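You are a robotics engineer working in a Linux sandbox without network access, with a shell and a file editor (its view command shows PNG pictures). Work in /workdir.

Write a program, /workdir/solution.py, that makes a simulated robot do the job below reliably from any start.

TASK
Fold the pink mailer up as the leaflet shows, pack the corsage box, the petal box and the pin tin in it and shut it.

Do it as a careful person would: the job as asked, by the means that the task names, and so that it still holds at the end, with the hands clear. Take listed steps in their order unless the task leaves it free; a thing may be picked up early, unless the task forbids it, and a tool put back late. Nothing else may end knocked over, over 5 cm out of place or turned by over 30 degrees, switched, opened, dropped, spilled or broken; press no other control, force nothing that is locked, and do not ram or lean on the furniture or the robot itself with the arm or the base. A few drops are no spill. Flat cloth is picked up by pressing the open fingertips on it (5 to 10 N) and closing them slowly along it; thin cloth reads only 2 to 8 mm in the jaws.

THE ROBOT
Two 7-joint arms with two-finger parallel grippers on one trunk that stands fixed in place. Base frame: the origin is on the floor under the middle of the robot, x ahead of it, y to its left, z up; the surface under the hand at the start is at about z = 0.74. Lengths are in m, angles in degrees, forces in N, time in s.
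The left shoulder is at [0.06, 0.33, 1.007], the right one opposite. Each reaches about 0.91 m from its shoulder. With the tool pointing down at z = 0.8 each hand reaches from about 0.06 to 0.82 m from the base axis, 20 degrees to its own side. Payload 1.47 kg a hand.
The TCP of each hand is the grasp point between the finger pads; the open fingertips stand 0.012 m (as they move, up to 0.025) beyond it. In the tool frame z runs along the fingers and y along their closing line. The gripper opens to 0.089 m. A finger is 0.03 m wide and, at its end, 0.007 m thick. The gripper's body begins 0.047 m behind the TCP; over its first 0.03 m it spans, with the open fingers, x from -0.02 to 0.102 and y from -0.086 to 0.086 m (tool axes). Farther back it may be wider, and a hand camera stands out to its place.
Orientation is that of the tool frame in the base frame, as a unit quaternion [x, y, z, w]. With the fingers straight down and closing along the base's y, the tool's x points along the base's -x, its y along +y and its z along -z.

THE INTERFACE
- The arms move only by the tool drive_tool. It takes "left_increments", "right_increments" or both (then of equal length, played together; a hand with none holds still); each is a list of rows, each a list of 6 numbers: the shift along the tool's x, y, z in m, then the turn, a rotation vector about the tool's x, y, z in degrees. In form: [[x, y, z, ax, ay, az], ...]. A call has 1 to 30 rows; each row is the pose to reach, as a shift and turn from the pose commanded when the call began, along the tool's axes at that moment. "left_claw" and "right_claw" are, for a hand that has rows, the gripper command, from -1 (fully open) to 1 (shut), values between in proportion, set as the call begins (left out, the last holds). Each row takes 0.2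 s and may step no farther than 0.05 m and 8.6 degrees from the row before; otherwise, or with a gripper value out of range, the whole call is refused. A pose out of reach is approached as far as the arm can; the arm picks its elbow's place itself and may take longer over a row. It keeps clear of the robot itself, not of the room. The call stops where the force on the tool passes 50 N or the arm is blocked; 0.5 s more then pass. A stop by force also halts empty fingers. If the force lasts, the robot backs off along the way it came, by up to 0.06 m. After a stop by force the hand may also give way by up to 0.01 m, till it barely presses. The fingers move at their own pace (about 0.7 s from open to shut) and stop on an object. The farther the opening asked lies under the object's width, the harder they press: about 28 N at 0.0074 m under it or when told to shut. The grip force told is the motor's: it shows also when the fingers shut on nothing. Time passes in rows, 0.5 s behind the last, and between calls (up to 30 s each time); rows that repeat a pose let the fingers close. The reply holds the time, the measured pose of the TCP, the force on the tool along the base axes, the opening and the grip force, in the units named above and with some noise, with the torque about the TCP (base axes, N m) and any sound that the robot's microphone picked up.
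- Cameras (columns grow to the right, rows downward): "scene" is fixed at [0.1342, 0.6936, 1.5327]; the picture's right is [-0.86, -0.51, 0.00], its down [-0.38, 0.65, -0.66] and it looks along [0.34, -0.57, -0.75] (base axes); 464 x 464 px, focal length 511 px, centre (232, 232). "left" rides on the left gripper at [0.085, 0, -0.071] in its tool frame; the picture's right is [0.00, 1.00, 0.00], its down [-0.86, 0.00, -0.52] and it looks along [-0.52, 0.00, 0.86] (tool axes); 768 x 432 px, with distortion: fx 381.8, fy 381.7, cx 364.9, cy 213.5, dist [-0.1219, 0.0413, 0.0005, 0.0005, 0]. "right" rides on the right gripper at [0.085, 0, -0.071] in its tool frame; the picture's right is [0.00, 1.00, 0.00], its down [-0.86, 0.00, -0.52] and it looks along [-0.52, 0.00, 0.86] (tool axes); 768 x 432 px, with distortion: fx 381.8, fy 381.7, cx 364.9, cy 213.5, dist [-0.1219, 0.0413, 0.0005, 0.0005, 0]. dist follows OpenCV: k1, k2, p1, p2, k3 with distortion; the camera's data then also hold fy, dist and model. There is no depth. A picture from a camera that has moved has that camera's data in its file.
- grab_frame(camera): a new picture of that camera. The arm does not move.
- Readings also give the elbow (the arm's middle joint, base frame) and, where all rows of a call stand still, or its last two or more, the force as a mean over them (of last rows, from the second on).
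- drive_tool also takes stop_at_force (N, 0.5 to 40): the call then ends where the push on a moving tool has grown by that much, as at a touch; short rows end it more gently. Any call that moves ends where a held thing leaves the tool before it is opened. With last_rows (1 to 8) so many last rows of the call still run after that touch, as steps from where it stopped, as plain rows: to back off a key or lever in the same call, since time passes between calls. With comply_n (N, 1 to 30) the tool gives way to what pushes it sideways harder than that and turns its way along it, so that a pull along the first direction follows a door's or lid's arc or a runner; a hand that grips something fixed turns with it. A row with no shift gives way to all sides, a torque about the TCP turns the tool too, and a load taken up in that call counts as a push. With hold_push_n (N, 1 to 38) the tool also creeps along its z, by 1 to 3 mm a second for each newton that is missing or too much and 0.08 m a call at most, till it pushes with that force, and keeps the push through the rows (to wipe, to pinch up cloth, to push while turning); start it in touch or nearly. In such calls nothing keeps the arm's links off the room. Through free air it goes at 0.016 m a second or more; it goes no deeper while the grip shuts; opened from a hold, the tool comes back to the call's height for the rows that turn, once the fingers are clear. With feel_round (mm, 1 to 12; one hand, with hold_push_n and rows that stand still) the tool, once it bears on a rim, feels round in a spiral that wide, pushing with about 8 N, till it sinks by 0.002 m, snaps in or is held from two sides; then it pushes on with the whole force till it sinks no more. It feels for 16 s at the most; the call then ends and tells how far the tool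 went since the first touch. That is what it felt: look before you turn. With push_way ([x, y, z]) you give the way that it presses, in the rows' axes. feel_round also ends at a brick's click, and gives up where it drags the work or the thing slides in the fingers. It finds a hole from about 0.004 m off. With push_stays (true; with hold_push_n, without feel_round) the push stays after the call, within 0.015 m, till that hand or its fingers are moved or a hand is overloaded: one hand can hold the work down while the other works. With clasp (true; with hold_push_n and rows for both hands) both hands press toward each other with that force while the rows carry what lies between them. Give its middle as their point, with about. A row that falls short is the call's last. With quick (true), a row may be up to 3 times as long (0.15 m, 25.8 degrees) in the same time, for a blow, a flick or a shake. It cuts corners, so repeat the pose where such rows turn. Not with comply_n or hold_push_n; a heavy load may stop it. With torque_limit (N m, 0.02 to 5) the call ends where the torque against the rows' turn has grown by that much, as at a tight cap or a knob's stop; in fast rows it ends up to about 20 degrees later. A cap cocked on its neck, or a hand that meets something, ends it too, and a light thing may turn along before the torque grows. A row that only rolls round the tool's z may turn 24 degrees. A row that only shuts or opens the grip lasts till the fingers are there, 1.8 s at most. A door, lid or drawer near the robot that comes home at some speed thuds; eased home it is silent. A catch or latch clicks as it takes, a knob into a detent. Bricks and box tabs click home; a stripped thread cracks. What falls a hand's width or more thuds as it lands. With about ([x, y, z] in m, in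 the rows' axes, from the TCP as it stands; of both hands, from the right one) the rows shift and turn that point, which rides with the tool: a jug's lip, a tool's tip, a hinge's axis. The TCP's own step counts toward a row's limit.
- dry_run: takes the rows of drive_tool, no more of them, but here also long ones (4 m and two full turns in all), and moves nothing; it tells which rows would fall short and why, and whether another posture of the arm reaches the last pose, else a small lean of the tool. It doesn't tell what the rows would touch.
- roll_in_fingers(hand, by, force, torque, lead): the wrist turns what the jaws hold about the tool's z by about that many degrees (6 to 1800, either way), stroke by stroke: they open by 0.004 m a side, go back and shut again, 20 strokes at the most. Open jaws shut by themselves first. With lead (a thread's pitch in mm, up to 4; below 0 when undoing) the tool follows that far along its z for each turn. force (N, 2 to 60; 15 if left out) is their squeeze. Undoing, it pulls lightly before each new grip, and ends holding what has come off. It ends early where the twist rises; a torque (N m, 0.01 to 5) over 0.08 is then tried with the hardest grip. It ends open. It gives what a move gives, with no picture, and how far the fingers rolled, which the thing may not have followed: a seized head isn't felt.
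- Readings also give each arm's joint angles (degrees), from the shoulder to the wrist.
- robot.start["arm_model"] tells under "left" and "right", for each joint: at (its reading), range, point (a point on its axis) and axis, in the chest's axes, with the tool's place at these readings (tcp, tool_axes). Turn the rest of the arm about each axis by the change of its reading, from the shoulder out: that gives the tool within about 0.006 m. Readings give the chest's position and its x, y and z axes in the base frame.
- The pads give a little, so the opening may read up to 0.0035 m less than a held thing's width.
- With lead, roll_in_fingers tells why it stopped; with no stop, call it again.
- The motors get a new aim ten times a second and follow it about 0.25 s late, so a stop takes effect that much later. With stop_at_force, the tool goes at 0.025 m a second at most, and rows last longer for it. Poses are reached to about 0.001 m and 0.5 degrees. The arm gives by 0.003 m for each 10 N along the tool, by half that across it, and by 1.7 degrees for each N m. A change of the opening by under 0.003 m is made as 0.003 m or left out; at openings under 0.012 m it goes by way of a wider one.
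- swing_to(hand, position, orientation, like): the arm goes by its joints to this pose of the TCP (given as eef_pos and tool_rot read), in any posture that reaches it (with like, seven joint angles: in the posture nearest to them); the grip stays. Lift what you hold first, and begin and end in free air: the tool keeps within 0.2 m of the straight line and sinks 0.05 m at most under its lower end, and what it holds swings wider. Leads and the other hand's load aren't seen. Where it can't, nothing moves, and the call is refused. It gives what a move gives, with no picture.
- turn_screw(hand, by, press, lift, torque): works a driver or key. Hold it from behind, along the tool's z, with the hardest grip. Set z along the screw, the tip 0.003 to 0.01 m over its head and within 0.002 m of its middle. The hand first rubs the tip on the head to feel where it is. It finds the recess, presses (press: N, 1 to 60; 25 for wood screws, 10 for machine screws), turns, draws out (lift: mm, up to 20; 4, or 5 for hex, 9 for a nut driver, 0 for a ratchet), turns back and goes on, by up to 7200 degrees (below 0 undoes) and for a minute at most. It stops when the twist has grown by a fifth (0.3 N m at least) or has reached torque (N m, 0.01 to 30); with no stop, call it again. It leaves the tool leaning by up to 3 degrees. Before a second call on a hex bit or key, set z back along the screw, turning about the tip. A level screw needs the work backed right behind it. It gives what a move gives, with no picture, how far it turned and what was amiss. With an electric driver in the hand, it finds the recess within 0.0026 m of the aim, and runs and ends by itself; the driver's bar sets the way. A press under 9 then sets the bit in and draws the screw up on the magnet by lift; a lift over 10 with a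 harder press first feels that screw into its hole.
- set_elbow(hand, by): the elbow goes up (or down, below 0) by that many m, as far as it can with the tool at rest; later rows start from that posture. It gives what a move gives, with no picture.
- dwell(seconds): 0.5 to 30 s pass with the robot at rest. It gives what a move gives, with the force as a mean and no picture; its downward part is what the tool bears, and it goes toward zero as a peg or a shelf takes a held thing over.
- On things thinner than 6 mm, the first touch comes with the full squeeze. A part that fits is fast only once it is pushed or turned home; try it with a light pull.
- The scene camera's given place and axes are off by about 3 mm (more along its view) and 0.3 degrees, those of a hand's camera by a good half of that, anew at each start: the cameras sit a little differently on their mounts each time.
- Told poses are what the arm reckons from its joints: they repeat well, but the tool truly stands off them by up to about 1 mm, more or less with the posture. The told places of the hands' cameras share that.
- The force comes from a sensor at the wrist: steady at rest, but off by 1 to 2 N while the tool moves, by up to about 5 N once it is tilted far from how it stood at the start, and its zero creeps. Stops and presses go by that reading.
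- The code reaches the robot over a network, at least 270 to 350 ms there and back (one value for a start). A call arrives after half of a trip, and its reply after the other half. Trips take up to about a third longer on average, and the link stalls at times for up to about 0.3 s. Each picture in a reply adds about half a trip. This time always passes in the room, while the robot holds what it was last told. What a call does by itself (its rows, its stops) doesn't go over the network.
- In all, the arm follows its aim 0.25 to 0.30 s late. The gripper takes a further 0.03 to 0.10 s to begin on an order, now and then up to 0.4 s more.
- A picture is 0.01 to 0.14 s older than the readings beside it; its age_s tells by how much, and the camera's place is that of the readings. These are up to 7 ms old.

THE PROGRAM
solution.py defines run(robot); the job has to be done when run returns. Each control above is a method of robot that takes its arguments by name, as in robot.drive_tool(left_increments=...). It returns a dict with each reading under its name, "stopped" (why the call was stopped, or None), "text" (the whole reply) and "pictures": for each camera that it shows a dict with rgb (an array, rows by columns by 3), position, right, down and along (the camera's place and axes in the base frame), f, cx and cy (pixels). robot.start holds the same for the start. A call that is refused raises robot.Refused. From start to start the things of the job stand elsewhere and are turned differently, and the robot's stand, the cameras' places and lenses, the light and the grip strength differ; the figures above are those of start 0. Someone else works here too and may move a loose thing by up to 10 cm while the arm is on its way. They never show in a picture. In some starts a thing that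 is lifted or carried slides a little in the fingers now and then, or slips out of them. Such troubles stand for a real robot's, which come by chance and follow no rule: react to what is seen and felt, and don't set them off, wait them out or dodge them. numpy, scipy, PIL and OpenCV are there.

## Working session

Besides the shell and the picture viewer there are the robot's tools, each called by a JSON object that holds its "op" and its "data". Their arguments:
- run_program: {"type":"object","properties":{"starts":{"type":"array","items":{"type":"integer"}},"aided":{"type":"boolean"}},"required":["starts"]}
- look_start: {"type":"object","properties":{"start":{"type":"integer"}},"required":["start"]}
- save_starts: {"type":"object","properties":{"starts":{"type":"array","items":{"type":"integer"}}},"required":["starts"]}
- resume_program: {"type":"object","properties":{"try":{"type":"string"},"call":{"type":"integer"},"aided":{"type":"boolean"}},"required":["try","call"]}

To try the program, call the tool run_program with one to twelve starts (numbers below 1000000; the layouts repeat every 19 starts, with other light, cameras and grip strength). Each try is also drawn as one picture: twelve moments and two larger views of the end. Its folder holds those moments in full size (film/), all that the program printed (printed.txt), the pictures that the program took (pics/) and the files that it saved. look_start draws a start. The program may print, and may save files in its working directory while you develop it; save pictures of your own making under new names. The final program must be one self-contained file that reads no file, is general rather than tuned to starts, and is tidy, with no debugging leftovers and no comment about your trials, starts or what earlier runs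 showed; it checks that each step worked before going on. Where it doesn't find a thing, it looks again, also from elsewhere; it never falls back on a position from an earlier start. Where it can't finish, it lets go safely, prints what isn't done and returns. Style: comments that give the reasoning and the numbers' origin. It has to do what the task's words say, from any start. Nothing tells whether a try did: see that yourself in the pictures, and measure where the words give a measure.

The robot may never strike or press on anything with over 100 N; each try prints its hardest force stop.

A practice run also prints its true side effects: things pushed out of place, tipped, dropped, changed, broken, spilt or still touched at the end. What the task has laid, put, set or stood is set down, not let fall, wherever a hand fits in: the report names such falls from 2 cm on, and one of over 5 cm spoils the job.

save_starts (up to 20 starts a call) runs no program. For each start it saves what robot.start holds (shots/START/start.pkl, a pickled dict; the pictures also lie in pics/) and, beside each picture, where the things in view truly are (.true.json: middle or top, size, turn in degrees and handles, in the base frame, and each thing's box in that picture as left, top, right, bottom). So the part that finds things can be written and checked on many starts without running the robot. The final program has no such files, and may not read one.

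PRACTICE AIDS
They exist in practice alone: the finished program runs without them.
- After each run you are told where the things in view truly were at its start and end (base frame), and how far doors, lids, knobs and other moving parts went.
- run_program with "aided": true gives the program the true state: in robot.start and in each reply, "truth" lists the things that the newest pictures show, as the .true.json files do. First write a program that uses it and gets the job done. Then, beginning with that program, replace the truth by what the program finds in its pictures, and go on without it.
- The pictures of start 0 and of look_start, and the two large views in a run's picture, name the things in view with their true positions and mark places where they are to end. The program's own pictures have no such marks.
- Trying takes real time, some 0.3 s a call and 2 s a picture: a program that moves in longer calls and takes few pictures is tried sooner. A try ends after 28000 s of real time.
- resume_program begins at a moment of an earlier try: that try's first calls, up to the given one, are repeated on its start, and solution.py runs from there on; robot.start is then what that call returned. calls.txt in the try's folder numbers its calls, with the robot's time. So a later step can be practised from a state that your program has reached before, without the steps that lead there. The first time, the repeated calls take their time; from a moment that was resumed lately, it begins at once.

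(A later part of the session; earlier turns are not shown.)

```bash
cd /workdir; cat fin/j_lid.py fin/k_run.py fin/d_find.py
```

```text
# ---------------------------------------------------------------- the lid

# Corners of the two shut fingertips and of their thicker part behind, from the tip, in tool axes.
FINGERTIP = np.array([(x, y, 0) for x in (-0.015, 0.015) for y in (-0.006, 0.006)]
                     + [(x, y, -0.012) for x in (-0.011, 0.011) for y in (-0.013, 0.013)])


def touching(P, point, normal):
    """Pose P, placed so that the shut fingers just touch the card at this point of its middle plane."""
    return P.put(point + normal * (CARD / 2 + (FINGERTIP @ (P.R.T @ -normal)).max()), TIP)


def toward_front(M, angle):
    """Direction at this angle from the blank's x, over the top toward the front wall."""
    return M.vec(cs(angle)[0], 0, cs(angle)[1])


def lid_pose(M, A, x, y, up, s, lean, at):
    """A pose given as for an upright lid (x behind it, up from its hinge), turned with it to angle A."""
    return M.pose(LID_HINGE + V(x, y, up), -90 * s, lean, at).turned(M.vec(0, 1, 0), 90 - A, M.pt(*LID_HINGE))


def wing_pose(M, A, s, x, out, opening, swing=0):
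    """From the side, the front fingertip at x behind the lid and `out` beyond the wing's hinge."""
    y = s * (0.092 + out)
    return lid_pose(M, A, x, y, 0.072 if s > 0 else 0.06, s, (0, 75 * s), (0, s * opening / 2, tip_z(opening))).turned(
        V(0, 0, -s), swing, M.pt(LID_HINGE[0] + x, y, 0))


def fold_wing(job, M, A, s, openings):
    """A finger rolls the wing round to the lid's inside, with the other finger behind the lid.
    Closing them then creases it without any push on the box. The hand stays on."""
    w = 0.051
    job.go(s, wing_pose(M, A, s, 0.028, 0.08, w, 15), wing_pose(M, A, s, 0.028, 0.04, w, 15), opening=w)
    job.go(s, *(wing_pose(M, A, s, 0.014 * cs(a)[0] - 0.039 * cs(a)[1], 0.037 * cs(a)[0] + 0.004 * cs(a)[1], w, 15 - a / 6)
                for a in range(0, 91, 15)), wing_pose(M, A, s, -0.039, -0.011, w), step=0.007)
    job.state[SIDE[s] + ' wing'] = 98
    job.grip(s, 0.036, wing_pose(M, A, s, -0.033, -0.011, 0.036))
    job.go(s, wing_pose(M, A, s, -0.033, -0.033, 0.036), step=0.006)
    for w in openings:
        if job.grip(s, w, wing_pose(M, A, s, 0.0015 - max(w, 0.007), -0.033, max(w, 0.007))) < 0.009:
            break
    if not 0.004 < job.opening(s) < openings[-1] + 0.011:
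        raise Hitch('the wing is not between the fingers')


def leave_wing(job, M, A, s):
    for w in (0.025, 0.045, 0.07):
        job.grip(s, w, wing_pose(M, A, s, 0.003 - w, -0.033, w))
    job.go(s, wing_pose(M, A, s, 0.008 - w, -0.03, w), wing_pose(M, A, s, 0.008 - w, 0.06, w), step=0.025)


def fold_flap(job, M, A):
    """A shut left finger bends the tuck flap to 150 degrees, which leaves it at 79. Farther, and it would not
    spring against the front wall to keep the lid shut; less, and steering it in would push the box away."""
    def bending(angle):
        P = M.pose((0, 0, 0), -90, (np.interp(angle, (0, 60, 150), (12, 0, -12)), 15))
        point = (M.pt(*LID_HINGE) + 0.12 * toward_front(M, A) + M.vec(0, -0.01, 0)
                 + np.interp(angle, (0, 60), (0.043, 0.038)) * toward_front(M, A + angle))
        return touching(P, point, toward_front(M, A + angle - 90))

    job.go(1, bending(-25).up(0.04), bending(-25), opening=0)
    job.go(1, *(bending(a) for a in range(-15, 121, 15)), step=0.01)
    job.state['flap'] = 79
    job.go(1, *(bending(a) for a in (135, 142, 149, 155, 155)), step=0.005)
    job.go(1, *(bending(a) for a in range(140, 59, -20)), bending(60).up(0.03), step=0.015)


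def fold_lid_parts(job):
    """The left hand steadies the lid by its flap while the right folds its wing. The right then
    holds on, and the left folds the flap and the other wing."""
    job.let_go()
    job.both([watch_pose(job.box, 1)], [gate(job.box).up(0.05), watch_pose(job.box, -1)])
    job.drag(1)
    job.park(1)
    job.look({'lid': job.angle('lid')})
    flat = job.angle('flap') < 25
    M, A = job.box if flat else job.hold(1), job.lid_angle

    def on_flap(up):
        return lid_pose(M, A, 0, -0.04 + 0.36 * (up - 0.125), up, 1, (0, 20), TIP)

    above = M.pose((0.03, 0.15, 0.28), -90, (0, 25))
    if flat:
        job.go(1, above, on_flap(0.21), on_flap(0.195), opening=0.05)
        job.go(1, on_flap(0.125), step=0.015)
        job.pinch(1, 'tuck flap')
    fold_wing(job, M, A, -1, (0.018, 0, 0))
    if flat:
        job.release(1, 0.03, on_flap(0.2))
    else:
        job.let_go()
        job.go(1, above)
    if job.angle('flap') < FLAP_IN:
        fold_flap(job, M, A)
    if job.angle('L wing') < WING_IN:
        job.go(1, M.pose((0.08, 0.18, 0.24), -90, (5, 50)))
        # Shut only to 20 mm, this wing rests near 90 degrees and leaves more room for the things.
        fold_wing(job, M, A, 1, (0.026, 0.019) if job.angle('L wing') < 60 else (0.022, 0.012))
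        leave_wing(job, M, A, 1)
    job.go(1, watch_pose(M, 1).up(0.12))
    leave_wing(job, M, A, -1)
    job.go(-1, watch_pose(M, -1).up(0.12))       # high enough to have the flap in the picture
    job.look({'flap': 79, 'L wing': 90, 'R wing': 103}, sweep(0, 125, 'flap', 'L wing', 'R wing'))


def on_lid(M, angle):
    """The shut left fingers on the lid's outer face, 0.092 m from its hinge."""
    P = M.pose((0, 0, 0), 0, (np.interp(angle, (85, 150), (14, 0)), np.interp(angle, (110, 170), (50, 25))))
    point = M.pt(*LID_HINGE) + 0.092 * toward_front(M, angle) + M.vec(0, np.interp(angle, (105, 144), (0.03, -0.005)), 0)
    return touching(P, point, toward_front(M, angle - 90))


def from_front(M, point, normal):
    """The shut right fingers on something that faces the robot."""
    return touching(M.pose((0, 0, 0), 90, (-25, -48)), point, normal)


def tuck_flap(job):
    """The left hand pushes the lid down. The right first keeps the box from sliding, then steers the flap
    in: at 152 degrees of the lid, its end is level with the front wall and clears it from 102 on."""
    M, A = job.box, job.lid_angle

    def on_wall(z):
        return M.pose((-0.037, -0.091, z), 0, (0, -65), TIP)

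    def steering(lid, flap):
        hinge = M.pt(*LID_HINGE) + 0.12 * toward_front(M, lid) + M.vec(0, -0.028, 0)
        down = toward_front(M, lid + flap)
        reach = min(0.04, (hinge[2] - TABLE - 0.086) / -down[2])       # the fingertip stays above the front wall
        return from_front(M, hinge + reach * down, toward_front(M, lid + flap - 90))

    if A < 125:
        job.go(-1, on_wall(0.09).moved(M.vec(0, -0.08, 0.04)), on_wall(0.085), opening=0)
        job.go(-1, on_wall(0.06), step=0.002, touch=4)
        job.go(-1, job.aim[-1].up(-0.006), step=0.003)
    behind = 0.025 * toward_front(M, A - 90)
    job.go(1, on_lid(M, A).moved(behind + M.vec(0.01, 0.13, 0.02)), on_lid(M, A).moved(behind), opening=0)
    job.state['lid'] = 45
    if job.go(1, *(on_lid(M, a) for a in np.linspace(min(A, 140), 144, 16)), step=0.01, touch=12):
        raise Hitch('a wing catches on the wall')
    first = steering(144, 55).moved(M.vec(-0.02, 0, 0.01))
    job.go(-1, job.aim[-1].moved(M.vec(0, -0.02, 0.02)), first.moved(M.vec(0, -0.09, 0)), first, step=0.03, opening=0)
    job.go(-1, *(steering(144, a) for a in range(60, 111, 10)), step=0.005)
    angles = np.linspace(144, 158, 8)
    job.play({1: [on_lid(M, a) for a in angles], -1: [steering(a, np.interp(a, (150, 158), (110, 106))) for a in angles]})
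    job.go(-1, job.aim[-1].moved(M.vec(-0.03, -0.01, 0.01)), job.aim[-1].moved(M.vec(-0.04, -0.03, 0)), step=0.02)


def shut_lid(job):
    """Only friction keeps the lid shut. So while the left hand presses it home, the right pushes the front
    wall snug against the flap, and the left then lifts off too slowly for the lid to gather speed."""
    M = job.box
    wall = from_front(M, M.pt(-0.0615, -0.045, 0.052), M.vec(-1, 0, 0))
    if job.lid_angle < 160:
        tuck_flap(job)
    else:
        job.both([on_lid(M, 160).moved(M.vec(0, 0.1, 0.04)), on_lid(M, 160).up(0.01)],
                 [wall.moved(M.vec(-0.04, -0.1, 0.05))], openings={1: 0, -1: 0})
    job.go(1, *(on_lid(M, a) for a in range(162, 191, 4)), step=0.003, touch=12)
    down = job.aim[1]
    # A flap that went outside of the front wall stops the lid 7 mm short.
    if down.p[2] < on_lid(M, 177.5).p[2]:
        job.both([down.up(-0.004)], [wall.moved(M.vec(-0.02, 0, 0))], step=0.015)
        job.go(-1, wall.moved(M.vec(0.012, 0, 0)), step=0.002, touch=3)
        job.go(-1, job.aim[-1].moved(M.vec(-0.025, -0.02, 0.02)), step=0.01)
    job.go(1, down.up(0.008), step=0.001)

    # With its camera underneath, the left hand looks level along the lid, where any gap stands out.
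    level = M.pose((0, 0.2, 0.12), 90, (0, 38))
    job.both([down.up(0.08), level.up(0.06), level], [watch_pose(M, -1, 70)], step=0.03, openings={1: 0.085})
    inside = [{'lid': a, 'flap': 179 - a} for a in range(70, 93, 2)]
    outside = [{'lid': a, 'flap': f} for a in range(35, 70, 5) for f in range(40, 91, 10)]
    job.look({'lid': 90, 'flap': 89}, [inside + outside])


# ---------------------------------------------------------------- the job

WALLS_X = 0.48    # where the arms have the most room round the side walls
LID_X = 0.44      # nearer, so that the left arm reaches behind the upright lid
FLAP_IN = 70      # from this angle on, the steering finger can take the flap in
WING_IN = 78      # from this angle on, a wing's rounded edge guides it into the box


def move_box(job, s, *station):
    job.choose_station(*station)
    job.achieve('moving the box', lambda: job.box.gap(job.station) < 0.015, Job.drag, s)


def fold_walls(job):
    """The leaflet's steps 2 to 5."""
    deeper = iter(np.arange(0, 0.1, 0.0025))      # each new try bends a fold a little farther

    def front_up():
        return job.angle('front') > 33

    job.achieve('calibrating the cameras', lambda: job.calibrated, calibrate)
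    job.achieve('lifting the front wall', front_up, lift_front)
    job.achieve('creasing the front wall', lambda: job.angle('front') > 81,
                lambda job: crease_front(job, 0.0215 - next(deeper)))
    deeper = iter(np.arange(0, 0.1, 0.004))
    job.achieve('folding the back wall', lambda: job.angle('back') > 80 and 70 < job.lid_angle < 97,
                lambda job: fold_back(job, 0.073 - next(deeper)))
    for s, turn in ((1, 100), (-1, 0)):           # farther left, the box must turn for the left wrist to get round
        move_box(job, -s, WALLS_X, BLANK, turn)
        job.achieve('folding the %s ears' % HAND[s],
                    lambda: min(job.angle(ear_name(s, end)) for end in (1, -1)) >= EAR_IN, fold_ears, s)
    for s in (-1, 1):
        job.achieve('raising the %s side' % HAND[s], lambda: job.angle(SIDE[s] + ' outer') > 33, raise_side, s)
    for s in (1, -1):
        job.achieve('locking the %s wall' % HAND[s], lambda: job.tabs[s] >= 2, lock_side, s)


def lock_side(job, s):
    if not job.tabs[-s] and job.angle('back') < 86:
        square_back(job, s)
    roll_side(job, s)


def pack_things(job):
    move_box(job, 1, LID_X, BOX_ROOM)
    for name in [*ITEMS, *ITEMS]:         # twice, as setting one down may shift another
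        job.achieve('packing the ' + name, lambda: is_packed(job, name), pack, name, tries=5)


def close_box(job):
    """The leaflet's steps 6 and 7."""
    job.achieve('folding the wings and the flap',
                lambda: min(job.angle('L wing'), job.angle('R wing')) >= WING_IN and job.angle('flap') >= FLAP_IN,
                fold_lid_parts)
    job.achieve('shutting the lid', lambda: job.lid_angle > 177, shut_lid)


def run(robot):
    job = Job(robot)
    stages = [('finding the things', survey), ('folding the mailer', fold_walls),
              ('packing', pack_things), ('shutting the mailer', close_box)]
    for i, (_, stage) in enumerate(stages):
        try:
            stage(job)
        except (GiveUp, Hitch) as reason:
            print('Stopped: %s. Not done: %s.' % (reason, ', '.join(name for name, _ in stages[i:])))
            try:
                job.clear()
            except Hitch as hitch:
                print('The hands could not be raised: %s.' % hitch)
            return
    print('The mailer is folded, packed and shut.')


# ---------------------------------------------------------------- finding things

def sweep(low, high, *hinges):
    """For each hinge, the angles at which to try it."""
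    return [[{name: angle} for angle in range(low, high, 4)] for name in hinges]


def find_mailer(views, state, spread, sweeps=()):
    """Fits the model from the expected state, and again after a search on areas that reaches
    much farther. The alternatives in each of the `sweeps` are then tried, so that a fold
    that failed is seen as it is. Returns state, errors, share that agrees, count."""
    layers = [shrunk(v.pink - 0.6 * v.wood - 0.25 * v.free, 4) for v in views]
    steps = {k: 0.04 if k in ('x', 'y') else 12 for k, d in spread.items() if k in ('x', 'y', 'psi') or d > 6}
    rough, _ = climb(lambda s: area_score(views, layers, faces(s), 4), state, steps, 3)
    fit = max((fit_edges(views, s, spread) for s in (state, rough)), key=lambda f: agreement(views, f[0]))
    state = fit[0]
    for changes in sweeps:
        state = max([state] + [{**state, **change} for change in changes], key=lambda s: agreement(views, s))
    if state is not fit[0]:
        fit = max(fit, fit_edges(views, state, spread), key=lambda f: agreement(views, f[0]))
    return fit


def search_mailer(views, state):
    """A rough place for the mailer, in its present shape, anywhere within reach."""
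    layers = [shrunk(v.pink - 0.6 * v.wood - 0.25 * v.free, 8) for v in views]

    def score(s):
        return area_score(views, layers, faces(s), 8)

    grid = [{**state, 'x': x, 'y': y, 'psi': psi} for x in np.arange(0.3, 0.65, 0.08)
            for y in np.arange(-0.1, 0.45, 0.08) for psi in range(-90, 91, 30)]
    seeds = sorted(grid, key=score)[-6:]
    return max((climb(score, s, {'x': 0.03, 'y': 0.03, 'psi': 12}, 2) for s in seeds), key=lambda r: r[1])[0]


def table_edge(views, y):
    """The table's front edge near y as a Frame on it, from where the wood ends; None if unseen."""
    xs, ys = np.arange(0.14, 0.42, 0.001), y + np.arange(-0.3, 0.3, 0.005)
    X, Y = np.meshgrid(xs, ys)
    points = []
    for v in views:
        uv, depth = v.project(np.stack([X, Y, np.full(X.shape, TABLE)], -1))
        seen = v.inside(uv, 2) & (depth > 0.02) & (v.sample(v.free, uv) > 0.9)
        top = v.sample(v.wood * (v.light > -0.75).astype(np.float32), uv)
        rest = np.maximum(top, v.sample(v.pink * (v.light > -0.4).astype(np.float32), uv))
        for row_y, t, r, ok in zip(ys, top, rest, seen):
            # wood for 8 mm behind the edge, neither wood nor card for 15 mm before it
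            rises = [i for i in np.flatnonzero((t[1:] > 0.5) & (t[:-1] <= 0.5)) if 18 <= i < len(xs) - 10
                     and ok[i - 18:i + 10].all() and t[i + 2:i + 10].mean() > 0.7 and r[i - 17:i - 2].mean() < 0.25]
            if rises:
                i = rises[0]
                points.append((xs[i] + 0.001 * (0.5 - t[i]) / (t[i + 1] - t[i]), row_y - y))
    if len(points) < 25:
        return None
    x, dy = np.array(points).T
    line = V(0, np.median(x))
    for band in (0.02, 0.006, 0.003):
        near = abs(x - np.polyval(line, dy)) < band
        if near.sum() < 20:
            return None
        line = np.polyfit(dy[near], x[near], 1)
    return Frame(line[1], y, -math.degrees(math.atan(line[0])))


GROUND = TABLE + 0.0045    # things lie on the board (6 mm) or on the box's floor (3 mm)


class Item:
    """Something to pack: its size, its colour against the wood, and its place in the box."""

    def __init__(self, size, colour, y, lean, round_=False):
        (self.length, self.width, self.height), self.colour, self.y, self.lean = size, colour, y, lean
        self.round = round_
        if round_:
            self.base = np.array([cs(a) * self.width / 2 for a in range(0, 360, 20)])
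        else:
            self.base = np.array([(1, 1), (1, -1), (-1, -1), (-1, 1)]) * V(self.length, self.width) / 2

    def faces(self, state):
        xy = self.base @ spin((0, 0, 1), state['psi'])[:2, :2].T + (state['x'], state['y'])
        low, high = (np.c_[xy, np.full(len(xy), GROUND + z)] for z in (0, self.height))
        return [high] + [np.array([low[i - 1], low[i], high[i], high[i - 1]]) for i in range(len(xy))]

    def mask(self, view):
        """Its colour, with the print on it filled in."""
        found = (self.colour(view.a, view.b, view.light) & (view.free > 0)).astype(np.uint8)
        found = cv2.morphologyEx(found, cv2.MORPH_OPEN, np.ones((2, 2), np.uint8))
        return cv2.morphologyEx(found, cv2.MORPH_CLOSE, np.ones((5, 5), np.uint8))


def is_white(a, b, light):
    return (a < -0.06) & (a + b > 0.02) & (light > -0.5)


def is_red(a, b, light):
    """Dark red lies at a = 0.7; its gold border and its rim are taken in from there."""
    near = cv2.dilate((a > 0.55).astype(np.uint8), np.ones((9, 9), np.uint8)) > 0
    return near & (a > 0.3) & (light > -2.2)


def is_green(a, b, light):
    """The tin is glossy, and pales to (-0.26, 0.2) where it mirrors the lamp."""
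    return (a < -0.14) & (a + b < 0.02) & (light > -2.2)


# In the order of packing. They lie side by side within 0.077 m of the middle,
# since the lid's wings come down beside them. The outer two go in with the wrist
# leaning toward the middle, which keeps the knuckles off the side walls.
ITEMS = {'corsage box': Item((0.08, 0.05, 0.02), is_white, -0.048, 8),
         'petal box': Item((0.075, 0.045, 0.018), is_red, 0.054, -12),
         'pin tin': Item((0.045, 0.045, 0.017), is_green, 0.004, 0, round_=True)}


def find_item(view, item):
    """Where the item lies, or None. 'match' is the overlap of its outline with its colour patch,
    'whole' whether all of it is in the picture, and 'near' whether the camera is within 0.5 m."""
    count, labels, stats, middles = cv2.connectedComponentsWithStats(item.mask(view))
    best = None
    for k in np.flatnonzero(stats[1:, cv2.CC_STAT_AREA] > 40) + 1:
        p = view.on_plane(middles[k], GROUND + item.height)[0]
        if not (0.15 < p[0] < 0.8 and abs(p[1]) < 0.6) or view.project(p)[1] < 0.03:
            continue
        patch = np.zeros(labels.shape, np.uint8)
        cv2.fillConvexPoly(patch, cv2.convexHull(cv2.findNonZero((labels == k).astype(np.uint8))), 1)
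        state = {'x': p[0], 'y': p[1], 'psi': 0}
        if not 0.3 < patch.sum() / (view.outline(item.faces(state)).sum() + 1) < 2:
            continue
        free = view.free > 0

        def match(s):
            drawn = view.outline(item.faces(s)).astype(bool) & free
            return np.count_nonzero(drawn & (patch > 0)) / np.count_nonzero(drawn | (patch > 0) & free)

        steps = {'x': 0.004, 'y': 0.004}
        if not item.round:
            state = max(({**state, 'psi': a} for a in range(0, 180, 15)), key=match)
            steps['psi'] = 6
        state, overlap = climb(match, state, steps, 3)
        if overlap > 0.6 and (best is None or overlap > best['match']):
            whole = view.inside(view.project(np.concatenate(item.faces(state)))[0]).all()
            best = {**state, 'match': overlap, 'whole': whole, 'near': view.project(p)[1] < 0.5}
    return best
```

```bash
cd /workdir; cat fin/a_geom.py fin/b_model.py fin/c_see.py; cat /tmp/ed.py; cat dev/dbg.py
```

```text
import math
import re

import cv2
import numpy as np
from scipy.spatial.transform import Rotation as Rot

TABLE = 0.74                       # height of the table top (task text)
HAND = {1: 'left', -1: 'right'}    # a side is +1 for left and -1 for right, as y is
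SIDE = {1: 'L', -1: 'R'}


# ---------------------------------------------------------------- geometry

def V(*a):
    return np.array(a, float)


def cs(degrees):
    return V(math.cos(math.radians(degrees)), math.sin(math.radians(degrees)))


def spin(axis, degrees):
    return cv2.Rodrigues(np.asarray(axis, float) * math.radians(degrees))[0]


def wrap(degrees, period=360):
    return (degrees + period / 2) % period - period / 2


def turn_between(A, B):
    return math.degrees(math.acos(min(1, max(-1, (np.trace(A.T @ B) - 1) / 2))))


def tip_z(opening):
    """How far the fingertips stand beyond the TCP: they swing on 55 mm links,
    from 0.012 m when open to 0.025 m when shut."""
    return math.sqrt(0.055 ** 2 - (opening / 2 - 0.009) ** 2) - 0.0299


TIP = (0, 0, tip_z(0))


class Pose:
    """A tool pose: the point `at` (tool axes) lies at p, the camera side heads
    to az, and the wrist leans from the upright by `lean` degrees along x, y."""

    def __init__(self, p, az, lean=(0, 0), at=(0, 0, 0)):
        self.p, self.az, self.lean, self.at = V(*p), float(az), V(*lean), V(*at)
        self.R = spin((-lean[1], lean[0], 0), 1) @ spin((0, 0, 1), az) @ np.diag([1., -1, -1])
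        self.tcp = self.p - self.R @ self.at

    @staticmethod
    def of(tcp, R, az_near):
        up = -R[:, 2]
        s = math.hypot(up[0], up[1])
        lean = up[:2] / max(s, 1e-9) * math.degrees(math.atan2(s, up[2]))
        x = spin((-lean[1], lean[0], 0), -1) @ R[:, 0]
        return Pose(tcp, az_near + wrap(math.degrees(math.atan2(x[1], x[0])) - az_near), lean)

    def put(self, p, at):
        return Pose(p, self.az, self.lean, at)

    def about(self, at):
        return self.put(self.tcp + self.R @ V(*at), at)

    def moved(self, d):
        return self.put(self.p + V(*d), self.at)

    def up(self, d):
        return self.moved((0, 0, d))

    def back(self, d):
        return self.moved(-d * self.R[:, 2])

    def toward(self, b, s):
        a = self.about(b.at)
        return Pose(a.p + s * (b.p - a.p), a.az + s * (b.az - a.az), a.lean + s * (b.lean - a.lean), b.at)

    def turned(self, axis, degrees, point):
        Q = spin(axis, degrees)
        return Pose.of(point + Q @ (self.tcp - point), Q @ self.R, self.az + degrees * axis[2]).about(self.at)


class Frame:
    """Axes on the table. The mailer's: origin under the middle of its floor,
    x toward the lid, y to the left."""

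    def __init__(self, x, y, psi):
        self.o, self.psi, self.R = V(x, y, TABLE), psi, spin((0, 0, 1), psi)

    def pt(self, *p):
        return self.o + self.R @ V(*p)

    def vec(self, *d):
        return self.R @ V(*d)

    def local(self, p):
        return (np.asarray(p) - self.o) @ self.R

    def pose(self, p, az, lean=(0, 0), at=(0, 0, 0)):
        return Pose(self.pt(*p), az + self.psi, self.R[:2, :2] @ V(*lean), at)

    def gap(self, other):
        """How far the two frames differ at the box's ends, 0.1 m from the middle."""
        return np.linalg.norm(self.o - other.o) + 0.1 * math.radians(abs(wrap(self.psi - other.psi)))


# ---------------------------------------------------------------- the mailer as a model

CARD = 0.003                       # thickness; the hinges lie in its middle
LID_HINGE = V(0.0635, 0, 0.0645)   # in the mailer's axes, with the back wall up


class Panel:
    """One convex panel, given in mm as it lies in the flat blank."""

    def __init__(self, parent, hinge, axis, outline):
        self.parent, self.axis = parent, axis
        self.hinge = V(*hinge, 1.5) / 1000
        c = np.array(outline, float) / 1000
        e = np.roll(c, -1, 0) - c
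        n = np.c_[e[:, 1], -e[:, 0]] / np.linalg.norm(e, axis=1)[:, None]
        self.corners, self.normals = c, n * np.sign((c[0] - c.mean(0)) @ n[0])
        self.limits = (c * self.normals).sum(1)

    def holds(self, xy):
        return (xy @ self.normals.T <= self.limits).all(1)


def build_blank():
    """The panels, parents first. An angle is 0 when flat and 90 when folded up.
    The outlines are measured on pictures of the blank."""
    def rect(x0, x1, y0, y1):
        return [(x0, y0), (x1, y0), (x1, y1), (x0, y1)]

    flap = [(244.5, 87.7), (284, 87.7), (293, 83.5), (299, 77), (302.3, 67)]
    ear = [(64.5, 99.9), (64.5, 157.7), (107.5, 157.7), (121, 133), (123.3, 99.9)]
    wing = [(239, 92), (220, 146.4), (177, 146.4), (159, 134.8), (141, 119.7), (131, 105), (126.5, 92)]
    P = {'floor': Panel(None, (0, 0), None, rect(-61.5, 61.5, -103.2, 103.2)),
         'front': Panel('floor', (-61.5, 0), (0, 1, 0), rect(-125, -61.5, -99.9, 99.9)),
         'back': Panel('floor', (61.5, 0), (0, -1, 0), rect(61.5, 124.5, -99.9, 99.9)),
         'lid': Panel('back', (124.5, 0), (0, -1, 0), rect(124.5, 244.5, -92.5, 92.5)),
         'flap': Panel('lid', (244.5, 0), (0, -1, 0), flap + [(x, -y) for x, y in flap[::-1]])}
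    for s, n in SIDE.items():
        for name, parent, y0, outline in (
                ('front ear', 'front', 99.9, [(-x, y) for x, y in ear]),
                ('back ear', 'back', 99.9, ear),
                ('outer', 'floor', 103.2, rect(-63.4, 63.4, 103.2, 166.3)),
                ('top', n + ' outer', 166.3, rect(-59.2, 59.2, 166.3, 173.1)),
                ('inner', n + ' top', 173.1, [(-59.2, 173.1), (59.2, 173.1), (56.3, 234.7), (-56.3, 234.7)]),
                ('wing', 'lid', 92, wing)):
            P[n + ' ' + name] = Panel(parent, (0, s * y0), (s, 0, 0), [(x, s * y) for x, y in outline])

    # Every 4 mm along each outline: the point, its outward normal, and whether
    # it is a cut edge (those show the flutes in black and white) or a fold.
    for name, p in P.items():
        xy, out = [], []
        for a, b, n in zip(p.corners, np.roll(p.corners, -1, 0), p.normals):
            k = max(1, round(np.linalg.norm(b - a) / 0.004))
            xy += [a + (b - a) * (i + 0.5) / k for i in range(k)]
            out += [n] * k
        xy, out = np.array(xy), np.array(out)
        keep = np.hypot(xy[:, 0] + 0.125, xy[:, 1]) > 0.013           # not the thumb notch
        keep &= (abs(xy[:, 1]) < 0.234) | (abs(abs(xy[:, 0]) - 0.032) > 0.012)   # nor the tabs
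        p.rim, p.out = xy[keep], out[keep]
        p.cut = ~np.any([q.holds(p.rim + 0.0005 * p.out) for q in P.values() if q is not p], 0)
    return P


PANELS = build_blank()
BLANK = np.concatenate([p.rim for p in PANELS.values()])


def place(state):
    """Rotation and shift of each panel for a state: x, y, psi and hinge angles."""
    out = {'floor': (spin((0, 0, 1), state['psi']), V(state['x'], state['y'], TABLE))}
    for name, p in PANELS.items():
        if p.parent:
            R, t = out[p.parent]
            Q = spin(p.axis, state.get(name, 0))
            out[name] = R @ Q, R @ (p.hinge - Q @ p.hinge) + t
    return out


def faces(state):
    """Both faces of every panel, as polygons in the base frame."""
    return [np.c_[PANELS[n].corners, np.full(len(PANELS[n].corners), z)] @ R.T + t
            for n, (R, t) in place(state).items() for z in (0, CARD)]


def first_hit(placed, eye, rays):
    """Depth at which each ray meets the mailer, inf where it misses."""
    depth = np.full(len(rays), np.inf)
    for name, (R, t) in placed.items():
        o, d = (eye - t) @ R, rays @ R
        s = ((CARD if o[2] > CARD / 2 else 0) - o[2]) / np.where(abs(d[:, 2]) < 1e-9, 1e-9, d[:, 2])
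        hit = (s > 0) & (s < depth) & PANELS[name].holds(o[:2] + s[:, None] * d[:, :2])
        depth[hit] = s[hit]
    return depth


# ---------------------------------------------------------------- pictures

def chroma(rgb):
    """log(r/g), log(b/g) and log brightness: shade leaves the first two alone,
    and a colour cast only adds a constant to them."""
    L = np.log(cv2.GaussianBlur(rgb.astype(np.float32), (0, 0), 0.7) + 4)
    return L[..., 0] - L[..., 1], L[..., 2] - L[..., 1], L.mean(-1)


def gripper_parts(pose, opening):
    """Corner points of the two fingers and of the body, a little enlarged."""
    def block(*levels):
        return np.array([(x, y, z) for z, xs, ys in levels for x in xs for y in ys]) @ pose.R.T + pose.tcp

    tip, w, x = tip_z(opening) + 0.002, opening / 2, (-0.017, 0.017)
    return [block((tip, x, s * V(w - 0.002, w + 0.009)), (tip - 0.012, x, s * V(w - 0.002, w + 0.016)),
                  (tip - 0.055, x, s * V(w - 0.002, w + 0.027))) for s in HAND] + [
        block((-0.035, (-0.028, 0.028), (-0.065, 0.065)), (-0.25, (-0.05, 0.05), (-0.055, 0.055)))]


class View:
    """A picture without its distortion, with colours taken relative to the wood.
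    `mount` corrects the camera's told place (m) and axes (degrees), in its own axes."""

    def __init__(self, picture, mount, wood=None, blocks=()):
        self.mount = mount
        self.f, self.c = V(picture['f'], picture.get('fy', picture['f'])), V(picture['cx'], picture['cy'])
        self.rgb = np.ascontiguousarray(picture['rgb'])
        if picture.get('dist') is not None:
            K = np.array([[self.f[0], 0, self.c[0]], [0, self.f[1], self.c[1]], [0, 0, 1]])
            self.rgb = cv2.undistort(self.rgb, K, V(*picture['dist']))
        self.told_eye = V(*picture['position'])
        self.told_axes = np.array([picture[k] for k in ('right', 'down', 'along')], float).T
        self.size = V(*self.rgb.shape[1::-1])
        self.free = np.ones(self.rgb.shape[:2], np.float32)      # 0 where a gripper hides the view
        for points in blocks:
            uv, depth = self.project(points)
            if depth.min() > 0.02:
                cv2.fillConvexPoly(self.free, cv2.convexHull(np.round(uv).astype(np.int32)), 0)
        colours = chroma(self.rgb)
        self.wood_colour = self.table_colour(colours) if wood is None else wood
        self.a, self.b, self.light = (c - float(w) for c, w in zip(colours, self.wood_colour))
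        # Against the wood at (0, 0), pink lies at (0.12, 0.33) and white or grey at (-0.18, 0.28).
        lit = np.clip((self.light + 2.1) / 0.4, 0, 1) * self.free
        self.pink = np.clip(np.minimum((self.b + 0.4 * self.a) / 0.34, (self.a + 0.17) / 0.28), 0, 1) * lit
        self.wood = np.clip(1.6 - np.hypot(self.a, self.b) / 0.11, 0, 1) * lit

    def table_colour(self, colours):
        """The wood is the yellowest of the large patches on the table in front of the robot."""
        x, y = np.meshgrid(np.linspace(0.33, 0.68, 60), np.linspace(-0.45, 0.6, 150))
        uv, depth = self.project(np.c_[x.ravel(), y.ravel(), np.full(x.size, TABLE)])
        u, v = np.round(uv[self.inside(uv) & (depth > 0.02)]).astype(int).T
        c = np.stack([layer[v, u] for layer in colours], 1)[self.free[v, u] > 0]
        middle = np.median(c[c[:, 1] <= np.percentile(c[:, 1], 20)], 0)
        for _ in range(3):
            middle = np.median(c[np.linalg.norm(c[:, :2] - middle[:2], axis=1) < 0.12], 0)
        return middle

    @property
    def eye(self):
        return self.told_eye + self.told_axes @ self.mount[:3]

    @property
    def axes(self):
        return self.told_axes @ spin(self.mount[3:], 1)

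    def project(self, points):
        q = (points - self.eye) @ self.axes
        return self.c + self.f * q[..., :2] / np.maximum(q[..., 2:], 0.01), q[..., 2]

    def rays(self, uv):
        return np.c_[(uv - self.c) / self.f, np.ones(len(uv))] @ self.axes.T

    def on_plane(self, uv, z):
        d = self.rays(np.atleast_2d(uv))
        return self.eye + d * ((z - self.eye[2]) / d[:, 2:])

    def inside(self, uv, margin=0):
        return ((uv >= margin) & (uv <= self.size - 1 - margin)).all(-1)

    def sample(self, layer, uv):
        uv = uv.astype(np.float32)
        return cv2.remap(layer, uv[..., 0], uv[..., 1], cv2.INTER_LINEAR, borderMode=cv2.BORDER_REPLICATE)

    def outline(self, polygons, shrink=1):
        """Mask of what the polygons cover, in a picture `shrink` times smaller."""
        mask = np.zeros((int(self.size[1]) // shrink, int(self.size[0]) // shrink), np.uint8)
        uv, depth = self.project(np.concatenate(polygons))
        uv = np.round(np.clip((uv + 0.5) / shrink - 0.5, -4000, 4000) * 16).astype(np.int32)
        ends = np.cumsum([len(p) for p in polygons])
        for i, j in zip(np.r_[0, ends], ends):
            if depth[i:j].min() > 0.02:
                cv2.fillConvexPoly(mask, uv[i:j], 1, shift=4)
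        return mask


def area_score(views, layers, polygons, shrink):
    """Sum of each view's layer over what the polygons cover."""
    return sum(float((layer * v.outline(polygons, shrink)).sum()) for v, layer in zip(views, layers))


def shrunk(layer, shrink):
    h, w = layer.shape[0] // shrink, layer.shape[1] // shrink
    return cv2.resize(layer[:h * shrink, :w * shrink], (w, h), interpolation=cv2.INTER_AREA)


def climb(score, state, steps, halvings):
    """Pattern search: step along each unknown while that raises the score."""
    best, steps = score(state), dict(steps)
    for _ in range(halvings + 1):
        for _ in range(12):
            before = best
            for key, d in steps.items():
                for trial in ({**state, key: state.get(key, 0) + d}, {**state, key: state.get(key, 0) - d}):
                    s = score(trial)
                    if s > best:
                        best, state = s, trial
                        break
            if best == before:
                break
        steps = {k: d / 2 for k, d in steps.items()}
    return state, best


def rim_points(view, state):
    """The outline points at which this view should show pink giving way to something else."""
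    placed, rows = place(state), []
    for i, (name, (R, t)) in enumerate(placed.items()):
        p, eye = PANELS[name], (view.eye - t) @ R
        z = CARD if eye[2] > CARD / 2 else 0
        rim, out = np.c_[p.rim, np.full(len(p.rim), z)], np.c_[p.out, np.zeros(len(p.rim))]
        along = np.c_[-p.out[:, 1], p.out[:, 0], np.zeros(len(p.rim))]
        (uv, depth), (ua, _), (uo, _), (ub, _) = (
            view.project(q @ R.T + t) for q in (rim, rim + 0.001 * along, rim + 0.001 * out, rim + V(0, 0, CARD - 2 * z)))
        n = (ua - uv)[:, ::-1] * (1, -1)
        n /= np.linalg.norm(n, axis=1)[:, None] + 1e-9
        n *= np.sign(((uo - uv) * n).sum(1))[:, None]
        stripe = p.cut & (((ub - uv) * n).sum(1) > 3.5)
        ok = (depth > 0.04) & view.inside(uv, 5)
        rows.append(np.c_[np.full(len(uv), i), rim, uv, n, depth, stripe][ok])
    rows = np.concatenate(rows)
    if not len(rows):
        return (), (), (), ()
    uv, n, depth, stripe = rows[:, 4:6], rows[:, 6:8], rows[:, 8], rows[:, 9] > 0
    here, within, near, beyond = first_hit(
        placed, view.eye, view.rays(np.concatenate([uv + k * n for k in (0, -4, 2.5, 6)]))).reshape(4, -1)
    ok = (here > depth - 0.001) & np.isfinite(within) & (stripe | (np.isinf(near) & np.isinf(beyond)))
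    ok &= view.sample(view.free, uv[:, None] + V(-4, 0, 5)[:, None] * n[:, None]).min(1) > 0.9
    return rows[ok, 0].astype(int), rows[ok, 1:4], uv[ok], n[ok]


def find_edges(view, uv, n, reach):
    """Offset along each normal of the nearest clear step down from pink, and whether there is one."""
    k = np.arange(-reach - 3, reach + 4)
    p = view.sample(view.pink, uv[:, None] + k[:, None] * n[:, None])
    m = len(k)
    step = (p[:, :m - 5] + p[:, 1:m - 4]) / 2 - (p[:, 3:m - 2] + p[:, 4:m - 1]) / 2
    at = k[2:m - 3]
    best = np.argmax(step * np.exp(-0.5 * (at / reach) ** 2), 1)
    i = np.arange(len(uv))
    fall = np.maximum(np.stack([p[i, best + j] - p[i, best + j + 1] for j in range(4)], 1), 0)
    return at[best] + fall @ V(-1.5, -0.5, 0.5, 1.5) / (fall.sum(1) + 1e-6), step[i, best] > 0.28


def agreement(views, state):
    """Edge points of the model that the pictures confirm, less half of those they don't."""
    total = 0
    for v in views:
        _, _, uv, n = rim_points(v, state)
        if len(uv):
            offset, found = find_edges(v, uv, n, 4)
            total += (1.5 * found * np.exp(-(offset / 3) ** 2) - 0.5).sum()
    return total


def fit_edges(views, state, spread, mounts=()):
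    """Least squares on the pink edges. `spread` gives the unknowns and how far each may be off;
    the camera mounts given are solved for as well. Returns the state, the standard
    error of each unknown, and the share and count of edge points that agree."""
    keys = list(spread)
    sigma = np.r_[list(spread.values()), [0.003, 0.003, 0.003, 0.3, 0.3, 0.3] * len(mounts)]
    x0 = np.concatenate([[state.get(k, 0) for k in keys], *mounts])
    x, state = x0.copy(), dict(state)

    def apply(x):
        state.update(zip(keys, x))
        for j, m in enumerate(mounts):
            m[:] = x[len(keys) + 6 * j:][:6]
        return np.array([np.c_[R, t] for R, t in place(state).values()])

    for reach in (16, 12, 8, 5, 4, 3):
        points = []
        for v in views:
            panel, local, uv, n = rim_points(v, state)
            if len(uv):
                offset, found = find_edges(v, uv, n, reach)
                points.append((v, panel, np.c_[local, np.ones(len(uv))], uv + offset[:, None] * n, n, found))
        if not points:
            return state, dict(spread), 0.0, 0

        def misfit(x):
            T = apply(x)
            return np.concatenate([((v.project(np.einsum('nij,nj->ni', T[panel], local))[0] - goal) * n).sum(1)
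                                   for v, panel, local, goal, n, _ in points])

        found = np.concatenate([p[5] for p in points])
        r = misfit(x)
        J = np.stack([(misfit(x + 0.01 * sigma * e) - r) / 0.01 for e in np.eye(len(x))], 1)
        d = np.zeros(len(x))
        for scale in (1, 0.5, 0.3):
            # Neighbouring points err alike, so ten of them count as one measurement of a pixel.
            w = 0.1 * found / (1 + ((r + J @ d) / (scale * reach)) ** 2) ** 2
            H = J.T @ (w[:, None] * J) + np.eye(len(x))
            d = -np.linalg.solve(H, J.T @ (w * r) + (x - x0) / sigma)
        x = x + d * sigma
        agree = found & (abs(misfit(x)) < 2)
    errors = dict(zip(keys, np.sqrt(np.diag(np.linalg.inv(H))) * sigma))
    return state, errors, float(agree.mean()), int(agree.sum())
def sub(p, a, b):
    p='/workdir/'+(p if '/' in p else [f for f in __import__('glob').glob('fin/'+p+'_*.py')][0])
    s=open(p).read(); assert s.count(a)>=1, (p,a); open(p,'w').write(s.replace(a,b))


# ======== development only
import pickle, sys, traceback
LOG = {'views': [], 'fits': [], 'calls': []}
NAMES = {'front wall': 'front', 'back wall': 'back', 'lid': 'lid', 'tuck flap': 'flap'}
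for _s, _n in (('left', 'L'), ('right', 'R')):
    for _a, _b in (('front ear', 'front ear'), ('back ear', 'back ear'), ('outer wall', 'outer'), ('wall top', 'top'), ('inner wall', 'inner'), ('lid wing', 'wing')): NAMES[_s + ' ' + _a] = _n + ' ' + _b
SEEN = set()
class Spy:
    def __init__(self, robot): self.r, self.start, self.Refused, self.T, self.n, self.t = robot, robot.start, robot.Refused, {}, 0, 0
    def __getattr__(self, name):
        def f(**kw):
            r = getattr(self.r, name)(**kw); self.n += 1; self.t = r.get('time', self.t)
            for t in r.get('truth', []):
                k = t['name'].replace('pink mailer ', '')
                if k == 'pink mailer': self.T.update(x=t['centre'][0], y=t['centre'][1], psi=wrap(t['yaw'] + 90), tilt=t['tilt'])
                elif k in NAMES and 'now' in t: self.T[NAMES[k]] = t['now']
                elif k in ITEMS: self.T[k] = (*t['centre'], t['yaw'], t['tilt'])
            if name != 'grab_frame':
                LOG['calls'].append((self.n, name, kw, {k: v for k, v in r.items() if k not in ('pictures', 'truth')}))
                fr = [x for x in traceback.extract_stack() if x.name not in ('f', 'call', 'play', 'go', 'both', '<module>', 'wrapped', '<lambda>', 'grip', 'release', 'rows_clear_of_wall')][-1]
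                line = '#%d t=%.0f %s:%d' % (self.n, self.t, fr.name, fr.lineno)
                for h in ('left', 'right'):
                    p = V(*r[h + '_eef_pos']); p = Frame(self.T['x'], self.T['y'], self.T['psi']).local(p) if 'x' in self.T else p
                    line += ' | %s %s F%s w%.1f' % (h[0], np.round(p * 1000).astype(int).tolist(), np.round(r[h + '_force']).astype(int).tolist(), r[h + '_opening'] * 1000)
                line += ' | ' + ' '.join('%s=%.0f' % (short(k), v) for k, v in self.T.items() if k in PANELS and abs(v) > 1.5)
                line += ' | q %s %s' % tuple(np.round(r[h + '_joint angles']).astype(int).tolist() for h in ('left', 'right')) + ' ey%.0f' % (1000 * r['right_elbow'][1]) + (' ' + name.upper() if name != 'drive_tool' else '')
                notes = [l for l in r['text'].split('\n') if l.strip() and 'joints allow' not in l and not l.startswith(('left_', 'right_', 'time', 'chest', 'truth', 'stops so far')) and 'as much as was asked' not in l]
                notes = [l for l in notes if not (l.startswith('hardest') and l in SEEN)]; SEEN.update(notes)
                with open('trace.txt', 'a') as o: o.write(line + ''.join('\n   >> ' + l for l in notes) + '\n')
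                for l in notes[:2]: print('  #%d %s: %s' % (self.n, fr.name, l[:110]))
            return r
        return f
def short(k): return ''.join(w[0] for w in k.split()).upper() if ' ' in k else k
_view, _find, _calibrate = Job.view, find_mailer, calibrate
def view(self, camera, reply=None):
    v = _view(self, camera, reply); v.tag = (self.robot.n if reply is None else 0, camera)
    LOG['views'].append(dict(tag=v.tag, mount=self.mounts[camera].copy(), wood=v.wood_colour, hands=[(self.pose(s).tcp, self.pose(s).R, self.opening(s)) for s in HAND]))
    return v
Job.view = view
def find_mailer(views, state, spread, sweeps=()):
    sw = [k for c in sweeps for k in c[0]]
    fit = s, e, share, count = _find(views, state, spread, sweeps); T = SPY.T
    LOG['fits'].append(dict(tags=[v.tag for v in views], state=dict(state), spread=spread, sweeps=sweeps, fit=(dict(s), e, share, count), truth=dict(T)))
    line = 'fit #%d q=%.2f n=%d' % (SPY.n, share, count)
    if 'x' in T:
        line += ' err %.1f %.1f %.1f' % (1e3 * (s['x'] - T['x']), 1e3 * (s['y'] - T['y']), s['psi'] - T['psi'])
        line += ''.join(' %s %.0f/%.0f' % (short(k), s.get(k, 0), T[k]) for k in PANELS if k in T and (abs(s.get(k, 0) - T[k]) > 3 or k in sw))
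    else: line += ' %.3f %.3f %.1f' % (s['x'], s['y'], s['psi']) + ''.join(' %s %.0f' % (short(k), s[k]) for k in sw)
    print(line); return fit
def logged(fn):
    def wrapped(job, *a):
        print('== %s%s #%d t=%.0f' % (fn.__name__, a if a else '', SPY.n, SPY.t))
        LOG.setdefault('jobs', {})[SPY.n] = pickle.dumps({k: v for k, v in vars(job).items() if k not in ('robot', 'last', 'aim', 'edge', 'linkage', 'station')} | {'edge': job.edge and (*job.edge.o[:2], job.edge.psi), 'station': job.station and (*job.station.o[:2], job.station.psi), 'az': {s: job.aim[s].az for s in HAND}})
        if fn.__name__ in STOP_AT: raise GiveUp('stop for the test')
        r = fn(job, *a)
        if fn.__name__ == 'calibrate': print('  mounts', *[np.round(job.mounts[h] * (1e3, 1e3, 1e3, 1, 1, 1), 1) for h in HAND.values()], 'edge', np.round(job.edge.o[:2], 4), round(job.edge.psi, 1), 'err', [round(float(job.state[k] - SPY.T.get(k, 0)), 4) for k in ('x', 'y', 'psi')])
        if fn.__name__ == 'pack': print('  things', [(n[:3], np.round(job.box.local(V(f['x'], f['y'], 0))[:2] * 1000).tolist(), n in SPY.T and np.round(Frame(SPY.T['x'], SPY.T['y'], SPY.T['psi']).local(SPY.T[n][:3]) * 1000).tolist()) for n, f in job.things.items()])
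        return r
    return wrapped
for _n in 'survey calibrate lift_front crease_front fold_back fold_ears raise_side square_back roll_side pack hunt fold_lid_parts shut_lid tuck_flap'.split(): globals()[_n] = logged(globals()[_n])
_run = run
def run(robot):
    global SPY
    SPY = Spy(robot)
    try:
        if RESUME:
            job = Job(SPY); d = pickle.loads(RESUME[1]); SPY.n = RESUME[0]
            az = d.pop('az'); e = d.pop('edge'); st = d.pop('station', (0.44, 0.2, 0)); job.station = st and Frame(*st); vars(job).update(d); job.locked |= {k for k in PANELS if all(job.tabs.values()) and k not in ('floor', 'lid', 'flap', 'L wing', 'R wing')}; job.state.update(dict.fromkeys(job.locked, 90)); job.edge = Frame(*e)
            for s in HAND: job.aim[s].az = az[s]; job.sync(s)
            try:
                for st in RESUME[2]: globals()[st](job)
                print('done')
            except (GiveUp, Hitch) as e: print('Stopped', e)
        else: _run(SPY)
    finally: pickle.dump(LOG, open('log.pkl', 'wb'))
```

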